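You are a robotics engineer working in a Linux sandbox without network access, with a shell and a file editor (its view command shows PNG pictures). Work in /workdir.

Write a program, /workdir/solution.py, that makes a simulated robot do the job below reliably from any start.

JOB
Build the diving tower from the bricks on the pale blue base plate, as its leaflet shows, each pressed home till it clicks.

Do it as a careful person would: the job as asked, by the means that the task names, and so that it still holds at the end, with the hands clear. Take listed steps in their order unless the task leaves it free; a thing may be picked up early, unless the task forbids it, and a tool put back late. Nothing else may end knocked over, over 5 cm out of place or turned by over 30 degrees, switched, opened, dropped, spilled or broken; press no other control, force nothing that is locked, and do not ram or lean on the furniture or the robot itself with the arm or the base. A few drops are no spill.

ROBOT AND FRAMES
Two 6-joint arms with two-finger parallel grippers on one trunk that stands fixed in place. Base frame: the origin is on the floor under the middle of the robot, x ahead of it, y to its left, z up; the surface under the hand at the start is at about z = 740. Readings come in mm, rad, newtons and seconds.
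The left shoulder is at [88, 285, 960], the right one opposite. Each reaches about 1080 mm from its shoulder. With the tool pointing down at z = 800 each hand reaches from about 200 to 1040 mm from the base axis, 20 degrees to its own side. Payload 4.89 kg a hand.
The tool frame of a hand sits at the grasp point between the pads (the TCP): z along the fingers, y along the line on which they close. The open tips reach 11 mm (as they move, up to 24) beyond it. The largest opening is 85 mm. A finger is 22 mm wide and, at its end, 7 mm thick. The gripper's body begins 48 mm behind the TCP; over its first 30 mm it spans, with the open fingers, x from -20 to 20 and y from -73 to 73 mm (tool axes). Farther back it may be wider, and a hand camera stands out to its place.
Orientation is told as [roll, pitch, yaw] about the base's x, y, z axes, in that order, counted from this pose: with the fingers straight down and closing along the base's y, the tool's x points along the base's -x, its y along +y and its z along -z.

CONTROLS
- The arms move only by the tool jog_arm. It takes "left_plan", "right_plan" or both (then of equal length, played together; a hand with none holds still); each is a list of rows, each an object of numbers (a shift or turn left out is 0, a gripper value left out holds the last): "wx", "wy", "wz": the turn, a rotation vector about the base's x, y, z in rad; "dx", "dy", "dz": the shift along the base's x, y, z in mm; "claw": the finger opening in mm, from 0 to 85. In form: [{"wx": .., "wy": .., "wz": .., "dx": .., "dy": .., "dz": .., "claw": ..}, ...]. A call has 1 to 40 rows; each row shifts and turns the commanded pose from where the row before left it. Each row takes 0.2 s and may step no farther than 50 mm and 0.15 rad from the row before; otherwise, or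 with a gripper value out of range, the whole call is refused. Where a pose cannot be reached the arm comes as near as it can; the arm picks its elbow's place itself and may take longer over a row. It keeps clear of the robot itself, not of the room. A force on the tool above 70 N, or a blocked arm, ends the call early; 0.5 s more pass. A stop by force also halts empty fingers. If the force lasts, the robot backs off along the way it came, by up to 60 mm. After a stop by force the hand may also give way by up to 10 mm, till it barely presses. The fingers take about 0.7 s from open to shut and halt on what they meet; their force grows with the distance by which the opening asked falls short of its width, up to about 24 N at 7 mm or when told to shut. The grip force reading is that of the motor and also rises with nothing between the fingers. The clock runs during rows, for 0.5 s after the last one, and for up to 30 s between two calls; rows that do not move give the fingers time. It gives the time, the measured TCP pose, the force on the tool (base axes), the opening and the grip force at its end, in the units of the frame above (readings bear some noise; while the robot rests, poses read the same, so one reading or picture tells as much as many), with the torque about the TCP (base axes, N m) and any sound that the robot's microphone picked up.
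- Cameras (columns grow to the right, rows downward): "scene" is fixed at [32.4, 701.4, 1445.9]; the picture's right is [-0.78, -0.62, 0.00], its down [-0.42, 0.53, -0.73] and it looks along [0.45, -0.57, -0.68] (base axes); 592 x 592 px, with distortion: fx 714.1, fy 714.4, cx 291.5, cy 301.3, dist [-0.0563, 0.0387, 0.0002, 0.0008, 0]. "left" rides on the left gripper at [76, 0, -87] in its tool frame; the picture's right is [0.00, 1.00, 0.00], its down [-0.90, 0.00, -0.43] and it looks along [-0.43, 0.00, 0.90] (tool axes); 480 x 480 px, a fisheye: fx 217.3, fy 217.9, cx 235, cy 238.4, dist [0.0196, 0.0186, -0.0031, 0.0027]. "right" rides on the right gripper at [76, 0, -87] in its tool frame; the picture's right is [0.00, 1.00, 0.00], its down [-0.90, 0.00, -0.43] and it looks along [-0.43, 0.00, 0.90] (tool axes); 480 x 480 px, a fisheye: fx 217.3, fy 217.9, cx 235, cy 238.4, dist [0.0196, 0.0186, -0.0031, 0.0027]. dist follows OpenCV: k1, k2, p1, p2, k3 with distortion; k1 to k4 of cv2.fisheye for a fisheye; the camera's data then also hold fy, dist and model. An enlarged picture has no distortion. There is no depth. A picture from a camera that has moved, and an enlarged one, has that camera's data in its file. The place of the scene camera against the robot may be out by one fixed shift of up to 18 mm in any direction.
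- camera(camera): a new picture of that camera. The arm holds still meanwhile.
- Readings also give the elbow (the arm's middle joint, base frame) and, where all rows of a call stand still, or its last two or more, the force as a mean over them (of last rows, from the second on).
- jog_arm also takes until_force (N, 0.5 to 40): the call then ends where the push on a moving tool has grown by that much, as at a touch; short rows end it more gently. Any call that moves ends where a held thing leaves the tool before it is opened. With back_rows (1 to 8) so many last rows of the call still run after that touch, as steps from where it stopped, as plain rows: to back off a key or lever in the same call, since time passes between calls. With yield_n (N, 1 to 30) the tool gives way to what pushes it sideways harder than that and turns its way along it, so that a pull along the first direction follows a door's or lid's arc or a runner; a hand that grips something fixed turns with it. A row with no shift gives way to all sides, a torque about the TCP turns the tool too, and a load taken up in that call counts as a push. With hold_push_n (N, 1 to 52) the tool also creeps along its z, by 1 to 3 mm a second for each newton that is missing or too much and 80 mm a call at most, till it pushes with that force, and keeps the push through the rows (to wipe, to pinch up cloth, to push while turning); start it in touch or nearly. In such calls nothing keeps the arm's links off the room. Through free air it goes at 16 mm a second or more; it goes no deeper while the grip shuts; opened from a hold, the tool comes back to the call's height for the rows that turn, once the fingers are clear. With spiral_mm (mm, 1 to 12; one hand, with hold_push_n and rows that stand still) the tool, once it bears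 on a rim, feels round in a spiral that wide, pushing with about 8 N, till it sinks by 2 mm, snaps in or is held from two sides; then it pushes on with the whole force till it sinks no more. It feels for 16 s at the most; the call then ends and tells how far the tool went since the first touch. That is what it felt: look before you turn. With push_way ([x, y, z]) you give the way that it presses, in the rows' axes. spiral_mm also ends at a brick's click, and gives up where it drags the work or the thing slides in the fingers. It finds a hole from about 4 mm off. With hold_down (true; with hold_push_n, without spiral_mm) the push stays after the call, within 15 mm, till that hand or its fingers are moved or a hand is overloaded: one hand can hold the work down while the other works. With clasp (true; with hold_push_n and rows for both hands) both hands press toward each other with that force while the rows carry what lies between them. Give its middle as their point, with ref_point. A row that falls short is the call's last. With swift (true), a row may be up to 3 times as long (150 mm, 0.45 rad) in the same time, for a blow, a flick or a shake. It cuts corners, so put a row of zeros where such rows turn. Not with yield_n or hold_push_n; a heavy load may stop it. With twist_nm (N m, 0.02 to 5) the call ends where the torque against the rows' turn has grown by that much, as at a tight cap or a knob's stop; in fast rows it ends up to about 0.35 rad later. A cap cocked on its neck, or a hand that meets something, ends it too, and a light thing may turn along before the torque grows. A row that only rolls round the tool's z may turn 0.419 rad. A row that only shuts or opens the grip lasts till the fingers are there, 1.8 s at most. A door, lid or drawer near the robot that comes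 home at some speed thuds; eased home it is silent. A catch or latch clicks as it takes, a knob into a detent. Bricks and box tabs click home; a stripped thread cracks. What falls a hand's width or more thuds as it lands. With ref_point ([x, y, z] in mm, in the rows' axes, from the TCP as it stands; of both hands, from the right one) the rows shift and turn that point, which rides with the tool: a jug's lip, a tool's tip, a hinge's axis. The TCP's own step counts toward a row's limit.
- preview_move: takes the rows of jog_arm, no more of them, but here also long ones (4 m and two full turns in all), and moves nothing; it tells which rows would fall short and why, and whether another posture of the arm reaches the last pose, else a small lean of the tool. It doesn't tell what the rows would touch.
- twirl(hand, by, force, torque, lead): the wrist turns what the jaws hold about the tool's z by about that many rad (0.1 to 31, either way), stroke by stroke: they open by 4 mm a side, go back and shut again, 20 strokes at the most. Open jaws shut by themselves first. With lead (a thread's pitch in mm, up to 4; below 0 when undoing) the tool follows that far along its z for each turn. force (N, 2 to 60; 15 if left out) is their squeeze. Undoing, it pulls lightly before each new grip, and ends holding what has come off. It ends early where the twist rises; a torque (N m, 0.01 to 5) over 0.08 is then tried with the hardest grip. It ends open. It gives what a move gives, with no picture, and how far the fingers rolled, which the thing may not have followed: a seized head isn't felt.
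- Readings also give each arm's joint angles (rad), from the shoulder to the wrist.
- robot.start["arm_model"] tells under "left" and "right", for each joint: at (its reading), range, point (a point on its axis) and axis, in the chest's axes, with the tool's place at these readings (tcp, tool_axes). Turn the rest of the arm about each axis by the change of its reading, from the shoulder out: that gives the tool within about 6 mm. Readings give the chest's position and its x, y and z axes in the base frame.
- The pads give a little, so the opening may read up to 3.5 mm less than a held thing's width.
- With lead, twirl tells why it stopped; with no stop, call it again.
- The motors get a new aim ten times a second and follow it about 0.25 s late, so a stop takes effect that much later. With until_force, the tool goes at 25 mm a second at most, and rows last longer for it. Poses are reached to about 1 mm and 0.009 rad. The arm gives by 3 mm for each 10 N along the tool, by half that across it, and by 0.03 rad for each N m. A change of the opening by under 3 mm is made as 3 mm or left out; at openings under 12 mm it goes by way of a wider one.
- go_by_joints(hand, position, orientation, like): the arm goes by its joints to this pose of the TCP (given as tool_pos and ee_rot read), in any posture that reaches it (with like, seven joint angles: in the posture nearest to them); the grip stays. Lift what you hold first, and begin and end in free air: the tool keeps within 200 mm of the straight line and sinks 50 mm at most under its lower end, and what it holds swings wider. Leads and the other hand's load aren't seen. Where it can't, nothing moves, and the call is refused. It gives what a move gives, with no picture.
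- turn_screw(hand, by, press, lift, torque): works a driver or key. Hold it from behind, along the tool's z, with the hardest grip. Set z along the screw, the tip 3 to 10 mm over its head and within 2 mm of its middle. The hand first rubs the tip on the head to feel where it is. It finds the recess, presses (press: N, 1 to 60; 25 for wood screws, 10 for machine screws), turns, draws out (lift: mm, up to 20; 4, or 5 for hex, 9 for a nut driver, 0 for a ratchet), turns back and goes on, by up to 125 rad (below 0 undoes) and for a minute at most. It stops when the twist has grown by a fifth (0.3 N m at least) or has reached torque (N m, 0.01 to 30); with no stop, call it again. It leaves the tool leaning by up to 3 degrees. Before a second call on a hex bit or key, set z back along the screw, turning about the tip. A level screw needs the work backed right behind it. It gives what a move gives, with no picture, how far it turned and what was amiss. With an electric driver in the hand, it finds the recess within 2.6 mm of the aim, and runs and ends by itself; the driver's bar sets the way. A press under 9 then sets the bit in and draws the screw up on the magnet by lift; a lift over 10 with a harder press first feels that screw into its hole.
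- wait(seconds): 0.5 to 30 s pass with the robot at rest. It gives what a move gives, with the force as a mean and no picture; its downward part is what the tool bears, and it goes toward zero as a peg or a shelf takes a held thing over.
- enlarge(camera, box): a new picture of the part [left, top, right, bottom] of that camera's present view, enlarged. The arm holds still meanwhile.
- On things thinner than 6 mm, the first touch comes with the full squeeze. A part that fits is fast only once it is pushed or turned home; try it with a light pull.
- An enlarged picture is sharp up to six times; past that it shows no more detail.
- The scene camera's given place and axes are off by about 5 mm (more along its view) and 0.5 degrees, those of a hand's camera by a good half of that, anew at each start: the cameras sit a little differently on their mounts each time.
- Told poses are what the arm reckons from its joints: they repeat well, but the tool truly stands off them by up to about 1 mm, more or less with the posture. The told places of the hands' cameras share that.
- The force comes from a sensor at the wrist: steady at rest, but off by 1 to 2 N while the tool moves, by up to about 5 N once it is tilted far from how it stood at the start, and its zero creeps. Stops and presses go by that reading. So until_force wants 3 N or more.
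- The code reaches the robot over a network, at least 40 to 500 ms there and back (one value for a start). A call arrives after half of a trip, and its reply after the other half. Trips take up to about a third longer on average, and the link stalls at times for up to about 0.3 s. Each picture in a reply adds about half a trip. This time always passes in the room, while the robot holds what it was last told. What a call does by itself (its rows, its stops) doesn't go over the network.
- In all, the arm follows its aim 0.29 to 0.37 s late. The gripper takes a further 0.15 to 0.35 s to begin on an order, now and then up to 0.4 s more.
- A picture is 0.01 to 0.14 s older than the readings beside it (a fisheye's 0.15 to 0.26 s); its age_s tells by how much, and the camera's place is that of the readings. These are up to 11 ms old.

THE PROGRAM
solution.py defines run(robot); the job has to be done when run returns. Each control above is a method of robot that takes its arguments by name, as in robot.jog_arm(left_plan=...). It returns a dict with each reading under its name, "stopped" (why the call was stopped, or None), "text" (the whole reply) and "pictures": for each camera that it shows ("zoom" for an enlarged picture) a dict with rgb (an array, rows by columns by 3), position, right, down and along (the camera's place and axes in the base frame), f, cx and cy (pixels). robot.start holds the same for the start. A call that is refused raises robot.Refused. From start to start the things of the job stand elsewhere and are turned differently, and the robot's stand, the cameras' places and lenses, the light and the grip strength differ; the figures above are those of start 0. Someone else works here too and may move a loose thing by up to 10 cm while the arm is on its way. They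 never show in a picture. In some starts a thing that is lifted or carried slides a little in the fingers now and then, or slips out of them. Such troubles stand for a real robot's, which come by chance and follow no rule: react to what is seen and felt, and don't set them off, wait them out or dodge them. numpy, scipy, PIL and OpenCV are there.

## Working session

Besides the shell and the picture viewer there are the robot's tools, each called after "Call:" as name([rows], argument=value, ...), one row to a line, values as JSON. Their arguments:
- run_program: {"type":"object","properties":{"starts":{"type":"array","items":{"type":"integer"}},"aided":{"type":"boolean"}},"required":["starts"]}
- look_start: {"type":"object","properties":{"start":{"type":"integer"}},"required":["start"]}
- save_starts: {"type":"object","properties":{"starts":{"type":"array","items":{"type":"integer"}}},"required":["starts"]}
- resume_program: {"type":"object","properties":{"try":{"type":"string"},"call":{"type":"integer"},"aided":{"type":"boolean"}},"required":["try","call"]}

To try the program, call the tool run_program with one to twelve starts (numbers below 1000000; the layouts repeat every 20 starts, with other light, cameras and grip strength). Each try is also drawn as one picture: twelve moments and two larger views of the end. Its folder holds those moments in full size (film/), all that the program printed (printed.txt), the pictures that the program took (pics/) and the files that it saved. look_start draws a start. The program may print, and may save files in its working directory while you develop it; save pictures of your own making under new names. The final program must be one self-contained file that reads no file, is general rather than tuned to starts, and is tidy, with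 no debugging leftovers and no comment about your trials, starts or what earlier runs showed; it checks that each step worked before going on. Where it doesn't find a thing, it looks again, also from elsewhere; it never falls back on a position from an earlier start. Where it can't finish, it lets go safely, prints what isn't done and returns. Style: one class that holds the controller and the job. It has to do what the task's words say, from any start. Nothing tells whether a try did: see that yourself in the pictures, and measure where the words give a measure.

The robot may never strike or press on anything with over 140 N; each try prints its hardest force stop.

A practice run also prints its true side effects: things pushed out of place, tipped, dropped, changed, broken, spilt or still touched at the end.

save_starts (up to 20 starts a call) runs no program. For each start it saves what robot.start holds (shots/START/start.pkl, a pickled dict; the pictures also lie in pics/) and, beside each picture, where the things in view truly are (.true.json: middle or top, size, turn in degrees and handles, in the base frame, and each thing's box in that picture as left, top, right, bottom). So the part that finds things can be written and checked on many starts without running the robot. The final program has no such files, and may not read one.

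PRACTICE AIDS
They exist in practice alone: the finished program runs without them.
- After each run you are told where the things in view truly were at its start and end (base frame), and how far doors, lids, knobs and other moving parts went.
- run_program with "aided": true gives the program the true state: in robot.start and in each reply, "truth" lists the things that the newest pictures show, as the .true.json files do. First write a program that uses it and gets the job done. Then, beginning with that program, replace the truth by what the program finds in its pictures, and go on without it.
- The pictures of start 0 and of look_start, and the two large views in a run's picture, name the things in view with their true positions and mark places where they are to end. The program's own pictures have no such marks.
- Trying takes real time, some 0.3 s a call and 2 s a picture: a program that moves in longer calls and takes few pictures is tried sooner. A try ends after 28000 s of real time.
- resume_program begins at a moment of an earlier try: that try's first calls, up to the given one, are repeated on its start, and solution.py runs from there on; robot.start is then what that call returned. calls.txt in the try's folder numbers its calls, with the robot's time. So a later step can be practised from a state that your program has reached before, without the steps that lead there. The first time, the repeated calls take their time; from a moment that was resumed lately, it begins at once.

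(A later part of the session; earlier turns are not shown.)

```bash
cd /workdir; ls; ls dev; wc -l dev/*.py; cat dev/part1.py
```

```text
dev
pics
runs
shots
solution.py
start0
collect.py
data.py
geo.py
leaf.png
lib0.py
m.png
mont.py
part1.py
ring.py
scenes0.png
scenes12.png
scenes18.png
scenes6.png
summ.py
t1.py
truth.py
vis.py
   62 dev/collect.py
    3 dev/data.py
   22 dev/geo.py
   30 dev/lib0.py
   12 dev/mont.py
  439 dev/part1.py
   40 dev/ring.py
   11 dev/summ.py
   24 dev/t1.py
    7 dev/truth.py
   97 dev/vis.py
  747 total
"""Builds the diving tower on the pale blue base plate, in the order of its leaflet.

Pieces are found by their studs and measured by fitting their edges in the hand cameras'
pictures. Each one is aligned with its seat by sight, pressed till it clicks and checked.

Lengths are in mm, angles in rad, poses are 4 x 4 matrices. A piece's frame sits in the middle
of its underside, with z up and x along its length (down the slope of a sloped brick). A hand's
frame sits at the TCP, with y along the line of closing and z from the fingers to the wrist.
"""
from functools import lru_cache
from itertools import product
from types import SimpleNamespace as Record

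import cv2
import numpy as np
from scipy.optimize import least_squares
from scipy.sparse.csgraph import connected_components
from scipy.spatial import ConvexHull, cKDTree
from scipy.spatial.transform import Rotation

PITCH, BRICK, PLATE, STUD, SLOPE_LIP, PLAY = 16.0, 19.2, 6.4, 4.2, 7.0, 0.25
STUD_RIMS = (2.9, 4.63)
TABLE = 740.0

# Studs along, studs across, height of the body.
SHAPES = {
    "base plate": (10, 6, PLATE),
    "2x6 plate": (6, 2, PLATE),
    "2x3 plate": (3, 2, PLATE),
    "2x4 brick": (4, 2, BRICK),
    "2x2 brick": (2, 2, BRICK),
    "slope": (2, 2, BRICK),
}

# The leaflet's steps: colour, shape, first column and first row in its view from above,
# height over the base plate, and how many of the piece's columns have studs under them.
STEPS = (
    ("white", "2x4 brick", 0, 0, 0, 4),
    ("red", "2x4 brick", 0, 0, BRICK, 4),
    ("white", "2x4 brick", 0, 0, 2 * BRICK, 4),
    ("yellow", "2x6 plate", 0, 0, 3 * BRICK, 4),
    ("red", "slope", 0, 0, 3 * BRICK + PLATE, 2),
    ("red", "2x4 brick", 0, 4, 0, 4),
    ("yellow", "2x6 plate", 0, 4, BRICK, 4),
    ("orange", "2x3 plate", 7, 4, 0, 3),
    ("green", "2x2 brick", 8, 0, 0, 2),
    ("green", "slope", 8, 0, BRICK, 2),
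)
HUES = {"red": 0, "orange": 21, "yellow": 40, "green": 130, "blue": 205}


# ---------------------------------------------------------------- geometry

def frame(shift=(0, 0, 0), turn=(0, 0, 0)):
    pose = np.eye(4)
    pose[:3, :3] = Rotation.from_rotvec(turn).as_matrix()
    pose[:3, 3] = shift
    return pose


def spin(angle):
    return frame(turn=(0, 0, angle))


def apply(pose, points):
    return np.asarray(points, float) @ pose[:3, :3].T + pose[:3, 3]


def inverse(pose):
    return np.linalg.inv(pose)


def norm(vectors):
    return np.linalg.norm(vectors, axis=-1)


def turn_between(start, end):
    return Rotation.from_matrix(end[:3, :3] @ start[:3, :3].T).as_rotvec()


def tilt_of(pose):
    return np.arccos(np.clip(pose[2, 2], -1, 1))


def heading(pose):
    return np.arctan2(pose[1, 0] - pose[0, 1], pose[0, 0] + pose[1, 1])


def wrap(angle):
    return (angle + np.pi) % (2 * np.pi) - np.pi


def prism(profile, axis, half, spacing):
    """A convex profile, drawn out by +-half along an axis: its planes and points on its edges."""
    corners = np.array([np.insert(np.array(p, float), axis, s * half) for s in (-1, 1) for p in profile])
    planes = np.unique(ConvexHull(corners).equations.round(6) + 0.0, axis=0)
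    n = len(profile)
    ends = [(s + i, s + (i + 1) % n) for s in (0, n) for i in range(n)] + [(i, n + i) for i in range(n)]
    edges = []
    for a, b in corners[np.array(ends)]:
        count = int(np.ceil(norm(b - a) / spacing))
        faces = planes[np.argsort(abs(planes @ np.append((a + b) / 2, 1)))[:2], :3]
        edges += [np.r_[a + (b - a) * (k + 0.5) / count, (b - a) / norm(b - a), faces.ravel()] for k in range(count)]
    return Record(planes=planes, edges=np.array(edges), corners=corners)


def rectangle(left, right, bottom, top):
    return [(left, bottom), (right, bottom), (right, top), (left, top)]


def moved_edges(pose, edges):
    """Rows of point, tangent and the two face normals, carried into another frame."""
    rows = (edges.reshape(-1, 4, 3) @ pose[:3, :3].T).reshape(-1, 12)
    rows[:, :3] += pose[:3, 3]
    return rows


def moved_planes(pose, solids):
    return [planes @ inverse(pose) for planes in solids]


def distance(points, solids):
    """About how far each point lies outside the nearest of some convex solids."""
    return np.min([(points @ p[:, :3].T + p[:, 3]).max(1) for p in solids] + [np.full(len(points), 1e3)], axis=0)


def hidden(points, eye, solids):
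    """Which points have one of the solids between them and the eye."""
    rays = eye - points
    blocked = np.zeros(len(points), bool)
    for planes in solids:
        rate = rays @ planes[:, :3].T + 1e-9
        cross = -(points @ planes[:, :3].T + planes[:, 3] + 0.3) / rate
        blocked |= np.where(rate < 0, cross, 0).max(1).clip(0) < np.where(rate > 0, cross, 1).min(1).clip(None, 1)
    return blocked


@lru_cache(None)
def piece_model(shape):
    along, across, height = SHAPES[shape]
    a, b = along * PITCH / 2 - PLAY, across * PITCH / 2 - PLAY
    profile = rectangle(-a, a, 0, height)
    if shape == "slope":
        profile[2:3] = [(a, SLOPE_LIP), (0, height)]
    body = prism(profile, 1, b, 1.5 if along < 10 else 2.5)
    grid = np.array(list(product(range(1 if shape == "slope" else along), range(across))))
    studs = np.c_[(grid - [(along - 1) / 2, (across - 1) / 2]) * PITCH, np.full(len(grid), height + STUD)]
    angles = np.linspace(0, 2 * np.pi, 16 if along < 10 else 10, endpoint=False)
    rims = [np.r_[stud + [r * np.cos(t), r * np.sin(t), 0], -np.sin(t), np.cos(t), 0, 0, 0, 1, 0, 0, 1]
            for stud in studs for r in STUD_RIMS for t in angles]
    low, high = studs.min(0) - STUD_RIMS[1], studs.max(0) + STUD_RIMS[1]
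    crown = prism(rectangle(low[0], high[0], height, height + STUD), 1, high[1], 4)
    return Record(edges=np.vstack([body.edges, rims]), body=[body.planes], grid=grid, studs=studs,
                  corners=body.corners, size=np.array([2 * a, 2 * b, height]), centre=np.array([0, 0, height / 2]),
                  solids=[body.planes, crown.planes], skin=np.vstack([body.edges[::2, :3], crown.edges[:, :3]]))


def seat(index):
    """Where the piece of a step belongs, in the base plate's frame. Slopes fall toward column 0."""
    _, shape, column, row, level, _ = STEPS[index]
    along, across, _ = SHAPES[shape]
    return frame(((column + along / 2 - 5) * PITCH, (3 - row - across / 2) * PITCH, PLATE + level), (0, 0, np.pi))


@lru_cache(None)
def tower_model(count):
    """The base plate with the pieces of the first so many steps on it."""
    parts = [(np.eye(4), piece_model("base plate"))] + [(seat(i), piece_model(STEPS[i][1])) for i in range(count)]
    body = [p for pose, part in parts for p in moved_planes(pose, part.body)]
    studs = np.vstack([apply(pose, part.studs) for pose, part in parts])
    return Record(edges=np.vstack([moved_edges(pose, part.edges) for pose, part in parts]), body=body,
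                  studs=studs[distance(studs, body) > 1], centre=np.array([0, 0, PLATE]),
                  solids=[p for pose, part in parts for p in moved_planes(pose, part.solids)],
                  skin=np.vstack([apply(pose, part.skin) for pose, part in parts]))


def tip_reach(width):
    """How far the fingertips reach beyond the TCP at an opening."""
    return np.sqrt(57 ** 2 - (width / 2 - 5.7) ** 2) - 32.8


@lru_cache(None)
def gripper_model(width):
    y, z = width / 2, -tip_reach(width)
    elbow = (min(62 + width / 5.5, 74), 66 + width / 4)
    fingers = [(rectangle(y, y + 7, z, z + 39), 11), (rectangle(y + 7, y + 14, z + 6.5, z + 45), 7.5),
               ([(y + 2, z + 40), (y + 28, z + 45), (y + 33, z + 50), elbow, (elbow[0] - 5, elbow[1] + 9), (9, 85)], 13),
               ([(y, z + 42), (y + 13, z + 46), (22, 85), (7, 80)], 19)]
    parts = [prism([(side * a, b) for a, b in profile], 0, half, 5) for profile, half in fingers for side in (-1, 1)]
    parts += [prism(rectangle(-15, 15, 48, 100), 1, 38, 10), prism(rectangle(-38, 55, 85, 250), 1, 38, 15),
              prism(rectangle(-100, -67, 85, 120), 1, 13, 8)]
    return Record(solids=[p.planes for p in parts], sight=[p.planes for p in parts[:-2]],
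                  skin=np.vstack([p.edges[:, :3] for p in parts]), tips=np.vstack([p.corners for p in parts[:2]]))


def clearance(model, pose, obstacles):
    """The narrowest gap between a model at a pose and obstacles, given as (model, pose) pairs."""
    gap = 50.0
    for other, place in obstacles:
        if norm(place[:2, 3] - pose[:2, 3]) < 130 + abs(other.skin[:, :2]).max():
            into = inverse(place) @ pose
            gap = min(gap, distance(apply(into, model.skin), other.solids).min(),
                      distance(apply(inverse(into), other.skin), model.solids).min())
    return gap


# ---------------------------------------------------------------- vision

def camera_pose(picture):
    pose = np.eye(4)
    pose[:3] = np.column_stack([picture[key] for key in ("right", "down", "along", "position")])
    return pose


def project(lens, camera, points):
    """The pixels at which a camera sees points."""
    seen = (points - camera[:3, 3]) @ camera[:3, :3]
    if lens.get("model") == "fisheye":
        radius = norm(seen[..., :2]) + 1e-9
        angle = np.arctan2(radius, seen[..., 2])
        scale = angle * (1 + sum(k * angle ** (2 * i + 2) for i, k in enumerate(lens["dist"]))) / radius
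    else:
        scale = 1 / np.maximum(seen[..., 2], 1e-3)
    return seen[..., :2] * scale[..., None] * [lens["f"], lens.get("fy", lens["f"])] + [lens["cx"], lens["cy"]]


def gradients(rgb, blur):
    logged = np.log(cv2.GaussianBlur(rgb.astype(np.float32), (0, 0), blur) + 25)
    return cv2.Sobel(logged, -1, 1, 0, scale=1 / 8), cv2.Sobel(logged, -1, 0, 1, scale=1 / 8)


def make_view(picture, camera, blockers=()):
    """A picture made ready for measuring; blockers are the solids that may stand in the way."""
    gx, gy = gradients(picture["rgb"], 1.0)
    return Record(rgb=picture["rgb"], gx=gx, gy=gy, noise=float(np.median(norm(gx[::4, ::4]))), f=picture["f"],
                  camera=camera, eye=camera[:3, 3], blockers=list(blockers),
                  pixels=lambda points: project(picture, camera, points))


def in_picture(view, points):
    pixels = view.pixels(points)
    return ((pixels > 3) & (pixels < np.array(view.rgb.shape[1::-1]) - 4)).all(-1)


def visible_edges(view, model, pose, blockers):
    eye = apply(inverse(pose), view.eye)
    rays = eye - model.edges[:, :3]
    rays /= norm(rays)[:, None]
    facing = np.maximum((rays * model.edges[:, 6:9]).sum(1), (rays * model.edges[:, 9:]).sum(1)) > 0.05
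    keep = facing & in_picture(view, apply(pose, model.edges[:, :3]))
    edges, rays = model.edges[keep], rays[keep]
    if len(model.studs):
        tree = cKDTree(model.studs * [1, 1, 2])
        off_rim = tree.query(edges[:, :3] * [1, 1, 2])[0] > 4.7
        for step in (2, 4, 6):
            keep = ~off_rim | (tree.query((edges[:, :3] + step * rays + [0, 0, 1]) * [1, 1, 2])[0] > 5.6)
            edges, rays, off_rim = edges[keep], rays[keep], off_rim[keep]
    return edges[~hidden(edges[:, :3], eye, model.body + moved_planes(inverse(pose), view.blockers + list(blockers)))]


def find_edges(view, edges, reach):
    """For each model edge point: its normal in the picture, the way to the real edge, and that edge's quality."""
    pixels = view.pixels(edges[:, :3])
    along = view.pixels(edges[:, :3] + 0.1 * edges[:, 3:6]) - pixels
    along /= norm(along)[:, None] + 1e-12
    normal = along[:, ::-1] * [-1, 1]
    span = int(np.ceil(2.5 * reach)) + 2
    offsets = np.arange(-span, span + 1.0)
    samples = (pixels[:, None] + offsets[:, None] * normal[:, None]).astype(np.float32)
    gx, gy = (cv2.remap(g, samples, None, cv2.INTER_LINEAR) for g in (view.gx, view.gy))
    across, aslant = (((gx * d[:, None, :1] + gy * d[:, None, 1:]) ** 2).sum(-1) for d in (normal, along))
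    strength = np.sqrt(across)
    quality = (across - 2 * aslant).clip(0) / (across + (2.5 * view.noise) ** 2 + 1e-12)
    peak = (strength[:, 1:-1] >= strength[:, :-2]) & (strength[:, 1:-1] > strength[:, 2:])
    merit = peak * (quality * np.sqrt(strength) * np.exp(-0.5 * (offsets / reach) ** 2))[:, 1:-1]
    row, best = np.arange(len(edges)), merit.argmax(1) + 1
    before, at, after = strength[row, best - 1], strength[row, best], strength[row, best + 1]
    way = offsets[best] + (0.5 * (before - after) / np.minimum(before - 2 * at + after, -1e-9)).clip(-0.5, 0.5)
    return pixels, normal, way, quality[row, best] * (merit[row, best - 1] > 0)


def fit(view, model, pose, reaches=(2, 1.5, 1.2, 1, 0.7, 0.5, 0.4, 0.3), slack=(20, 20, 20, 0.3, 0.3, 0.5), blockers=()):
    """Draws a pose onto the edges in a view. The score is the share of the model's edges that are found.

    reaches: how far to search in each round; slack: how far the pose may be off, along and about the base's axes.
    """
    first, stiffness, score = pose, 1 / np.array(slack) ** 2, 0.0
    for number, reach in enumerate(reaches):
        if number % 3 == 0:
            seen = visible_edges(view, model, pose, blockers)
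        centre = apply(pose, model.centre)
        depth = (centre - view.eye) @ view.camera[:3, 2]
        if len(seen) < 30 or depth < 40:
            return Record(pose=pose, score=0.0)
        scale = view.f / depth
        spread = max(reach * scale, 1.0)
        edges = moved_edges(pose, seen)
        pixels, normal, way, quality = find_edges(view, edges, 1.5 * spread)
        by_shift = np.column_stack([((view.pixels(edges[:, :3] + 0.1 * e) - pixels) * normal).sum(1) * 10 for e in np.eye(3)])
        jacobian = np.c_[by_shift, np.cross(edges[:, :3] - centre, by_shift)]
        strayed = np.r_[centre - apply(first, model.centre), turn_between(first, pose)]
        change = np.zeros(6)
        for width in (1, 0.7, 0.5, 0.5):
            weighted = jacobian.T * quality / (1 + ((way - jacobian @ change) / (width * spread)) ** 2) ** 2 / (3 * spread) ** 2
            change = np.linalg.solve(weighted @ jacobian + np.diag(stiffness), weighted @ way - stiffness * strayed)
        pose = frame(centre + change[:3], change[3:]) @ frame(-centre) @ pose
        score = np.mean(quality * np.exp(-0.5 * ((way - jacobian @ change) / max(0.3 * scale, 0.8)) ** 2))
    return Record(pose=pose, score=float(score))


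def best_fit(view, model, guesses, enough=1.0, **options):
    best = Record(pose=None, score=-1.0)
    for guess in guesses:
        best = max(best, fit(view, model, guess, **options), key=lambda found: found.score)
        if best.score >= enough:
            break
    return best


def stud_peaks(view, height):
    """Where the view shows the rings of studs, as points on a level plane."""
    cell = 0.6
    rows, columns = view.rgb.shape[:2]
    middle = view.pixels(view.eye + view.camera[:3, 2])
    rays = np.array([[*(np.array(c) - middle) / view.f, 1] for c in product((0, columns), (0, rows))]) @ view.camera[:3, :3].T
    ground = rays[:, :2] * ((view.eye[2] - height) / np.maximum(-rays[:, 2:], 0.05))
    low, high = view.eye[:2] + ground.min(0).clip(-450, 450), view.eye[:2] + ground.max(0).clip(-450, 450)
    xs, ys = np.arange(low[0], high[0] + 20, cell), np.arange(low[1], high[1] + 20, cell)
    plane = np.stack(np.broadcast_arrays(xs[:, None], ys[None], height), -1)
    top = cv2.remap(view.rgb, view.pixels(plane).astype(np.float32), None, cv2.INTER_LINEAR, borderMode=cv2.BORDER_REPLICATE)
    gx, gy = gradients(top, 0.7)
    xx, yy, xy = (cv2.GaussianBlur(a.sum(-1), (0, 0), 0.7) for a in (gx * gx, gy * gy, gx * gy))
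    y, x = np.mgrid[-9:10, -9:10] * cell
    radius, angle = np.hypot(x, y), 2 * np.arctan2(y, x)
    ring = ((radius > 2.3) & (radius < 5)) / np.maximum(radius, 1)
    ring /= ring.sum()
    total = xx + yy + 0.02 ** 2
    response = cv2.filter2D((xx - yy) / total, -1, ring * np.cos(angle)) + cv2.filter2D(2 * xy / total, -1, ring * np.sin(angle))
    peaks = (response == cv2.dilate(response, np.ones((15, 15)))) & (response > 0.42)
    points, strength = plane[peaks], response[peaks]
    keep = in_picture(view, points) & ~hidden(points, view.eye, view.blockers)
    points, strength = points[keep], strength[keep]
    apart = norm(points[:, None] - points[None])
    echo = (strength[None] > strength[:, None]) & (apart < 10) | (strength[None] > strength[:, None] + 0.12) & (apart < 13.5)
    return points[~echo.any(1)]


def stud_groups(view, height):
    """Studs that stand next to each other, with their places on a common grid; large groups first."""
    points = stud_peaks(view, height)
    steps = points[None, :, :2] - points[:, None, :2]
    linked = (norm(steps) > 10) & (norm(steps) < 19.5)
    labels = connected_components(linked)[1] if len(points) else np.array([])
    groups = []
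    for label in set(labels):
        members = np.flatnonzero(labels == label)
        if len(members) < 2:
            continue
        links = steps[members][linked[members]]
        angle = np.angle(np.exp(4j * np.arctan2(links[:, 1], links[:, 0])).sum()) / 4
        local = steps @ spin(angle)[:2, :2]
        square = linked & (abs(local).min(-1) < 0.4 * abs(local).max(-1))
        queue = [members[square[members].sum(1).argmax()]]
        cells = {queue[0]: np.zeros(2, int)}
        for i in queue:
            for j in np.flatnonzero(square[i]):
                if j not in cells:
                    cells[j] = cells[i] + np.rint(local[i, j] / norm(local[i, j])).astype(int)
                    queue.append(j)
        if len(queue) > 1:
            groups.append(Record(points=points[queue], cells=np.array([cells[i] for i in queue]), angle=angle))
    return sorted(groups, key=lambda group: -len(group.points))


def pose_from_studs(view, studs, points, angle):
    """The pose that puts a model's studs where they are seen, for a piece that lies about level on the table."""
    def placed(v):
        return frame(v[:3], (v[3], v[4], 0)) @ spin(v[5])

    def misfit(v):
        seen = view.pixels(apply(placed(v), studs)) - view.pixels(points)
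        return np.r_[seen.ravel() * norm(points[0] - view.eye) / view.f / 0.5, (v[2] - TABLE - 4) / 4, v[3:5] / 0.15]

    start = points.mean(0) - apply(spin(angle), studs.mean(0))
    return placed(least_squares(misfit, np.r_[start[:2], TABLE + 4, 0, 0, angle], loss="soft_l1", max_nfev=12).x)


def placings(view, group, shape, turns, limit):
    """Poses at which a shape's studs cover most of a group's, with the share that they cover."""
    model, options = piece_model(shape), []
    for turn in range(turns):
        cells = np.rint(group.cells @ spin(turn * np.pi / 2)[:2, :2]).astype(int)
        size = model.grid.max(0)
        for corner in product(*(range(cells[:, k].min() - size[k], cells[:, k].max() + 1) for k in (0, 1))):
            inside = ((cells >= corner) & (cells <= size + corner)).all(1)
            if inside.sum() >= max(2, 0.5 * len(cells), min(0.5 * len(model.grid), 8)):
                options.append((inside, model.studs[(cells[inside] - corner) @ [size[1] + 1, 1]], turn))
    options.sort(key=lambda option: -option[0].sum())
    return [(pose_from_studs(view, studs, group.points[inside], group.angle + turn * np.pi / 2), inside.mean())
            for inside, studs, turn in options[:limit] if inside.sum() >= options[0][0].sum() - 1]


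def colour_of(view, model, pose):
    """The colour of a piece, judged by its most vivid part, since glare washes out the rest."""
    mask = np.zeros(view.rgb.shape[:2], np.uint8)
    top = model.corners[model.corners[:, 2] > 1] * [0.85, 0.85, 1]
    cv2.fillConvexPoly(mask, cv2.convexHull(view.pixels(apply(pose, top)).clip(-2e3, 2e3).astype(np.int32)), 1)
    samples = cv2.blur(view.rgb, (3, 3))[mask > 0][None]
    if samples.size < 60:
        return None
    hsv = cv2.cvtColor(samples, cv2.COLOR_RGB2HSV)[0].astype(float)
    vivid = hsv[:, 1] >= np.percentile(hsv[:, 1], 70)
    hue, saturation, _ = cv2.cvtColor(np.median(samples[0][vivid], axis=0).astype(np.float32)[None, None] / 255, cv2.COLOR_RGB2HSV)[0, 0]
    colour_of.last = (hue, saturation)
    name = min(HUES, key=lambda key: abs(wrap(np.radians(hue - HUES[key]))))
    return name if saturation > (0.2 if name in ("green", "blue") else 0.4) else "white"


def rocked(pose, model, angle):
    """A pose, and the same pose tipped to each side about the studs."""
    pivot = model.studs.mean(0)
    turns = ((0, 0, 0), (0, angle, 0), (0, -angle, 0), (angle, 0, 0), (-angle, 0, 0))
    return [pose @ frame(pivot, turn) @ frame(-pivot) for turn in turns]


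def recognise(view, group):
    """The piece that a group of studs belongs to, or None."""
    best, merit = None, 0.0
    for shape in list(SHAPES)[1:]:
        model = piece_model(shape)
        for guess, share in placings(view, group, shape, 4 if shape == "slope" else 2, 4):
            found = best_fit(view, model, rocked(guess, model, 0.2), enough=0.7)
            colour = colour_of(view, model, found.pose)
            if shape.endswith("plate") and colour in ("red", "orange", "yellow"):
                colour = next(step[0] for step in STEPS if step[1] == shape) if colour != "red" else colour
            wanted = any(step[:2] == (colour, shape) for step in STEPS)
            if wanted and found.score > 0.45 and found.score * (1 + share) > merit:
                best, merit = Record(colour=colour, shape=shape, pose=found.pose, score=found.score), found.score * (1 + share)
    return best
```

```bash
cd /workdir; cat dev/t1.py dev/data.py dev/collect.py dev/truth.py dev/mont.py; ls runs | tail -30
```

```text
from data import *; from part1 import *; import time,sys
from vis import truepose
def shp(n):
    for k,v in (('base','base plate'),('slope','slope'),('four','2x4 brick'),('six','2x6 plate'),('three','2x3 plate'),('two-by-two','2x2 brick')):
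        if k in n: return v
def hand(d):
    H=np.eye(4); H[:3,:3]=Rotation.from_euler('xyz',d['rot']).as_matrix(); H[:3,3]=d['pos']; return H
def mk(d): return make_view(d['pic'],camera_pose(d['pic']),moved_planes(hand(d),gripper_model(round(d['width'])).sight))
if __name__=='__main__':
  col={}; sc=[]; tt=[]
  for s in range(20,30):
    for i,d in enumerate(load(s)):
        if d['tag'] not in('far','near'): continue
        t=d['thing']; t0=time.time(); v=mk(d); gs=stud_groups(v,762); P=truepose(t); m=piece_model(shp(t['name']))
        c=v.pixels(apply(P,m.studs.mean(0)))
        gs=[g for g in gs if norm(v.pixels(g.points.mean(0))-c)<70]
        r=recognise(v,gs[0]) if gs else None; tt.append(time.time()-t0)
        if r is None: print(s,i,d['tag'],t['name'],'MISSED',[len(g.points) for g in gs]); continue
        colour_of(v,m,r.pose); col.setdefault(t['name'].split()[0],[]).append(colour_of.last)
        e=apply(r.pose,(0,0,t['size'][2]/2))-t['centre']; dy=np.degrees(wrap(heading(r.pose)-heading(P))); per={'slope':360,'2x2 brick':90}.get(r.shape,180); dy=(dy+per/2)%per-per/2
        dt=np.degrees(tilt_of(r.pose))-t['tilt']; sc.append(r.score)
        if r.shape!=shp(t['name']) or r.colour not in t['name'] or norm(e)>7 or abs(dy)>3 or abs(dt)>2.5 or r.score<.6: print(s,i,d['tag'],t['name'],r.colour,r.shape,e.round(1),round(dy,1),round(dt,1),round(r.score,2))
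  print(len(sc),np.percentile(sc,[0,5,50,95]).round(2),np.percentile(tt,[50,95,100]))
  for k,v in col.items(): v=np.array(v); v[:,0]=(v[:,0]+60)%360-60; print(k,v.min(0).round(2),np.median(v,0).round(2),v.max(0).round(2))
import pickle,glob,cv2,numpy as np
def load(s):
    return pickle.load(open(sorted(glob.glob(f'/workdir/runs/*_start{s}/data.pkl'))[0],'rb'))
import numpy as np, cv2, pickle, time
from scipy.spatial.transform import Rotation as Rot
BASE={'left':np.array([60.,420]),'right':np.array([60.,-420])}
def proj(p,X):
    R=np.array([p['right'],p['down'],p['along']]); c=(X-p['position'])@R.T
    r=np.hypot(c[...,0],c[...,1]); t=np.arctan2(r,c[...,2]); k=p['dist']
    s=t*(1+k[0]*t**2+k[1]*t**4+k[2]*t**6+k[3]*t**8)/np.maximum(r,1e-9)
    return np.stack([p['f']*s*c[...,0]+p['cx'],p['fy']*s*c[...,1]+p['cy']],-1)
class C:
    def __init__(s,robot):
        s.r=robot; s.last=dict(robot.start); s.data=[]
        s.cmd={h:[np.array(robot.start[h+'_tool_pos'],float),0.] for h in BASE}
    def go(s,claw=None,**T):
        n=1
        for h,(p,y) in T.items():
            n=max(n,int(np.ceil(np.linalg.norm(p-s.cmd[h][0])/48)),int(np.ceil(abs(y-s.cmd[h][1])/0.145)))
        k={}
        for h,(p,y) in T.items():
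            d=(p-s.cmd[h][0])/n
            k[h+'_plan']=[dict(dx=d[0],dy=d[1],dz=d[2],wz=(y-s.cmd[h][1])/n) for i in range(n)]
            if claw is not None: k[h+'_plan'][0]['claw']=claw
            s.cmd[h]=[np.array(p,float),y]
        r=s.r.jog_arm(**k); s.last.update(r)
        for h,(p,y) in T.items():
            if np.linalg.norm(np.array(r[h+'_tool_pos'])-p)>3 or r['stopped']:
                print('short',h,p,r[h+'_tool_pos'],r['stopped'],r['text'][-300:]); s.cmd[h]=[np.array(r[h+'_tool_pos'],float),r[h+'_ee_rot'][2]]
    def rec(s,tag,h,r,**k):
        p=list(r['pictures'].values())[0]
        s.data.append(dict(tag=tag,hand=h,pic=p,truth=r['truth'],pos=s.last[h+'_tool_pos'],rot=s.last[h+'_ee_rot'],width=s.last[h+'_width'],**k)); return p
    def cam(s,tag,h,**k): return s.rec(tag,h,s.r.camera(camera=h),**k)
    def zoom(s,tag,h,full,c,half,**k):
        X=np.array([[c[0]+a*half[0],c[1]+b*half[1],c[2]] for a in(-1,0,1) for b in(-1,0,1)])
        u=proj(full,X); lo=np.clip(u.min(0),0,479); hi=np.clip(u.max(0),0,479)
        box=[int(lo[0]),int(lo[1]),int(hi[0])+1,int(hi[1])+1]
        try: return s.rec(tag,h,s.r.enlarge(camera=h,box=box),box=box,**k)
        except s.r.Refused as e: print('refused',box,e)
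def run(robot):
    s=C(robot); A=np.array; t0=time.time()
    T=robot.start['truth']; P=[t for t in T if 'base' in t['name']][0]; c=A(P['centre'])
    pieces=[t for t in T if 'two-by' in t['name']]
    for dl,dr in((400,-130),(130,-400)):
        s.go(left=(A([c[0]+20,c[1]+dl,990]),0),right=(A([c[0]+20,c[1]+dr,990]),0))
        for h,d in(('left',dl),('right',dr)):
            f=s.cam('survey',h)
            for dx in(-115,125): s.zoom('tile',h,f,[c[0]+dx,c[1]+d,755],(135,160))
            for t in pieces:
                if abs(t['centre'][1]-c[1]-d)<=135: s.zoom('far',h,f,t['centre'],(55,55),thing=t)
    park={'left':A([480.,420,1300]),'right':A([480.,-420,1300])}
    for h,o in(('left','right'),('right','left')):
        s.go(**{o:(park[o],0)})
        mine=[t for t in pieces if (t['centre'][1]>0)==(h=='left') and 300<np.linalg.norm(t['centre'][:2]-BASE[h])<880]
        for t in sorted(mine,key=lambda t:t['centre'][1]):
            y=(np.radians(t['yaw'])+np.pi/2)%np.pi-np.pi/2
            s.go(claw=46,**{h:(A([*t['centre'][:2],850]),y)})
            f=s.cam('nearfull',h,thing=t); e=t['size'][0]/2+14
            s.zoom('near',h,f,t['centre'],(e,e),thing=t)
        if np.linalg.norm(c[:2]-BASE[h])<850:
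            for y in(-1.2,1.2):
                s.go(claw=85,**{h:(A([c[0]+30*np.cos(y),c[1]+30*np.sin(y),850]),y)})
                f=s.cam('platefull',h,thing=P); s.zoom('plate',h,f,c,(75,75),thing=P)
            s.go(**{h:(A([c[0],c[1],900]),0)})
    pickle.dump(s.data,open('data.pkl','wb')); print('real',time.time()-t0)
import json,numpy as np
def things(s):
    T={}
    for c in ['scene','left','right']:
        for t in json.load(open(f'/workdir/shots/{s%20}/pics/000_{c}.true.json'))['things']:
            T[(t['name'],tuple(t['centre']))]=t
    return list(T.values())
import cv2,glob,numpy as np,sys
def mont(files,out,cols=3,size=592,label=True):
    a=[]
    for f in files:
        im=cv2.imread(f) if isinstance(f,str) else f
        im=cv2.resize(im,(size,size),interpolation=cv2.INTER_AREA if im.shape[0]>size else cv2.INTER_CUBIC)
        if isinstance(f,str) and label: cv2.putText(im,f.split('/')[-1][:-4],(4,16),0,0.55,(255,0,255),2)
        a.append(im)
    while len(a)%cols: a.append(a[0]*0)
    cv2.imwrite(out,np.vstack([np.hstack(a[i:i+cols]) for i in range(0,len(a),cols)]))
if __name__=='__main__':
    mont(sys.argv[3:],'/workdir/dev/m.png',int(sys.argv[1]),int(sys.argv[2]))
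002_start1
003_start13
004_start13
005_start13
006_start18
007_start20
007_start21
007_start22
007_start23
007_start24
007_start25
007_start26
007_start27
007_start28
007_start29
008_start2
```

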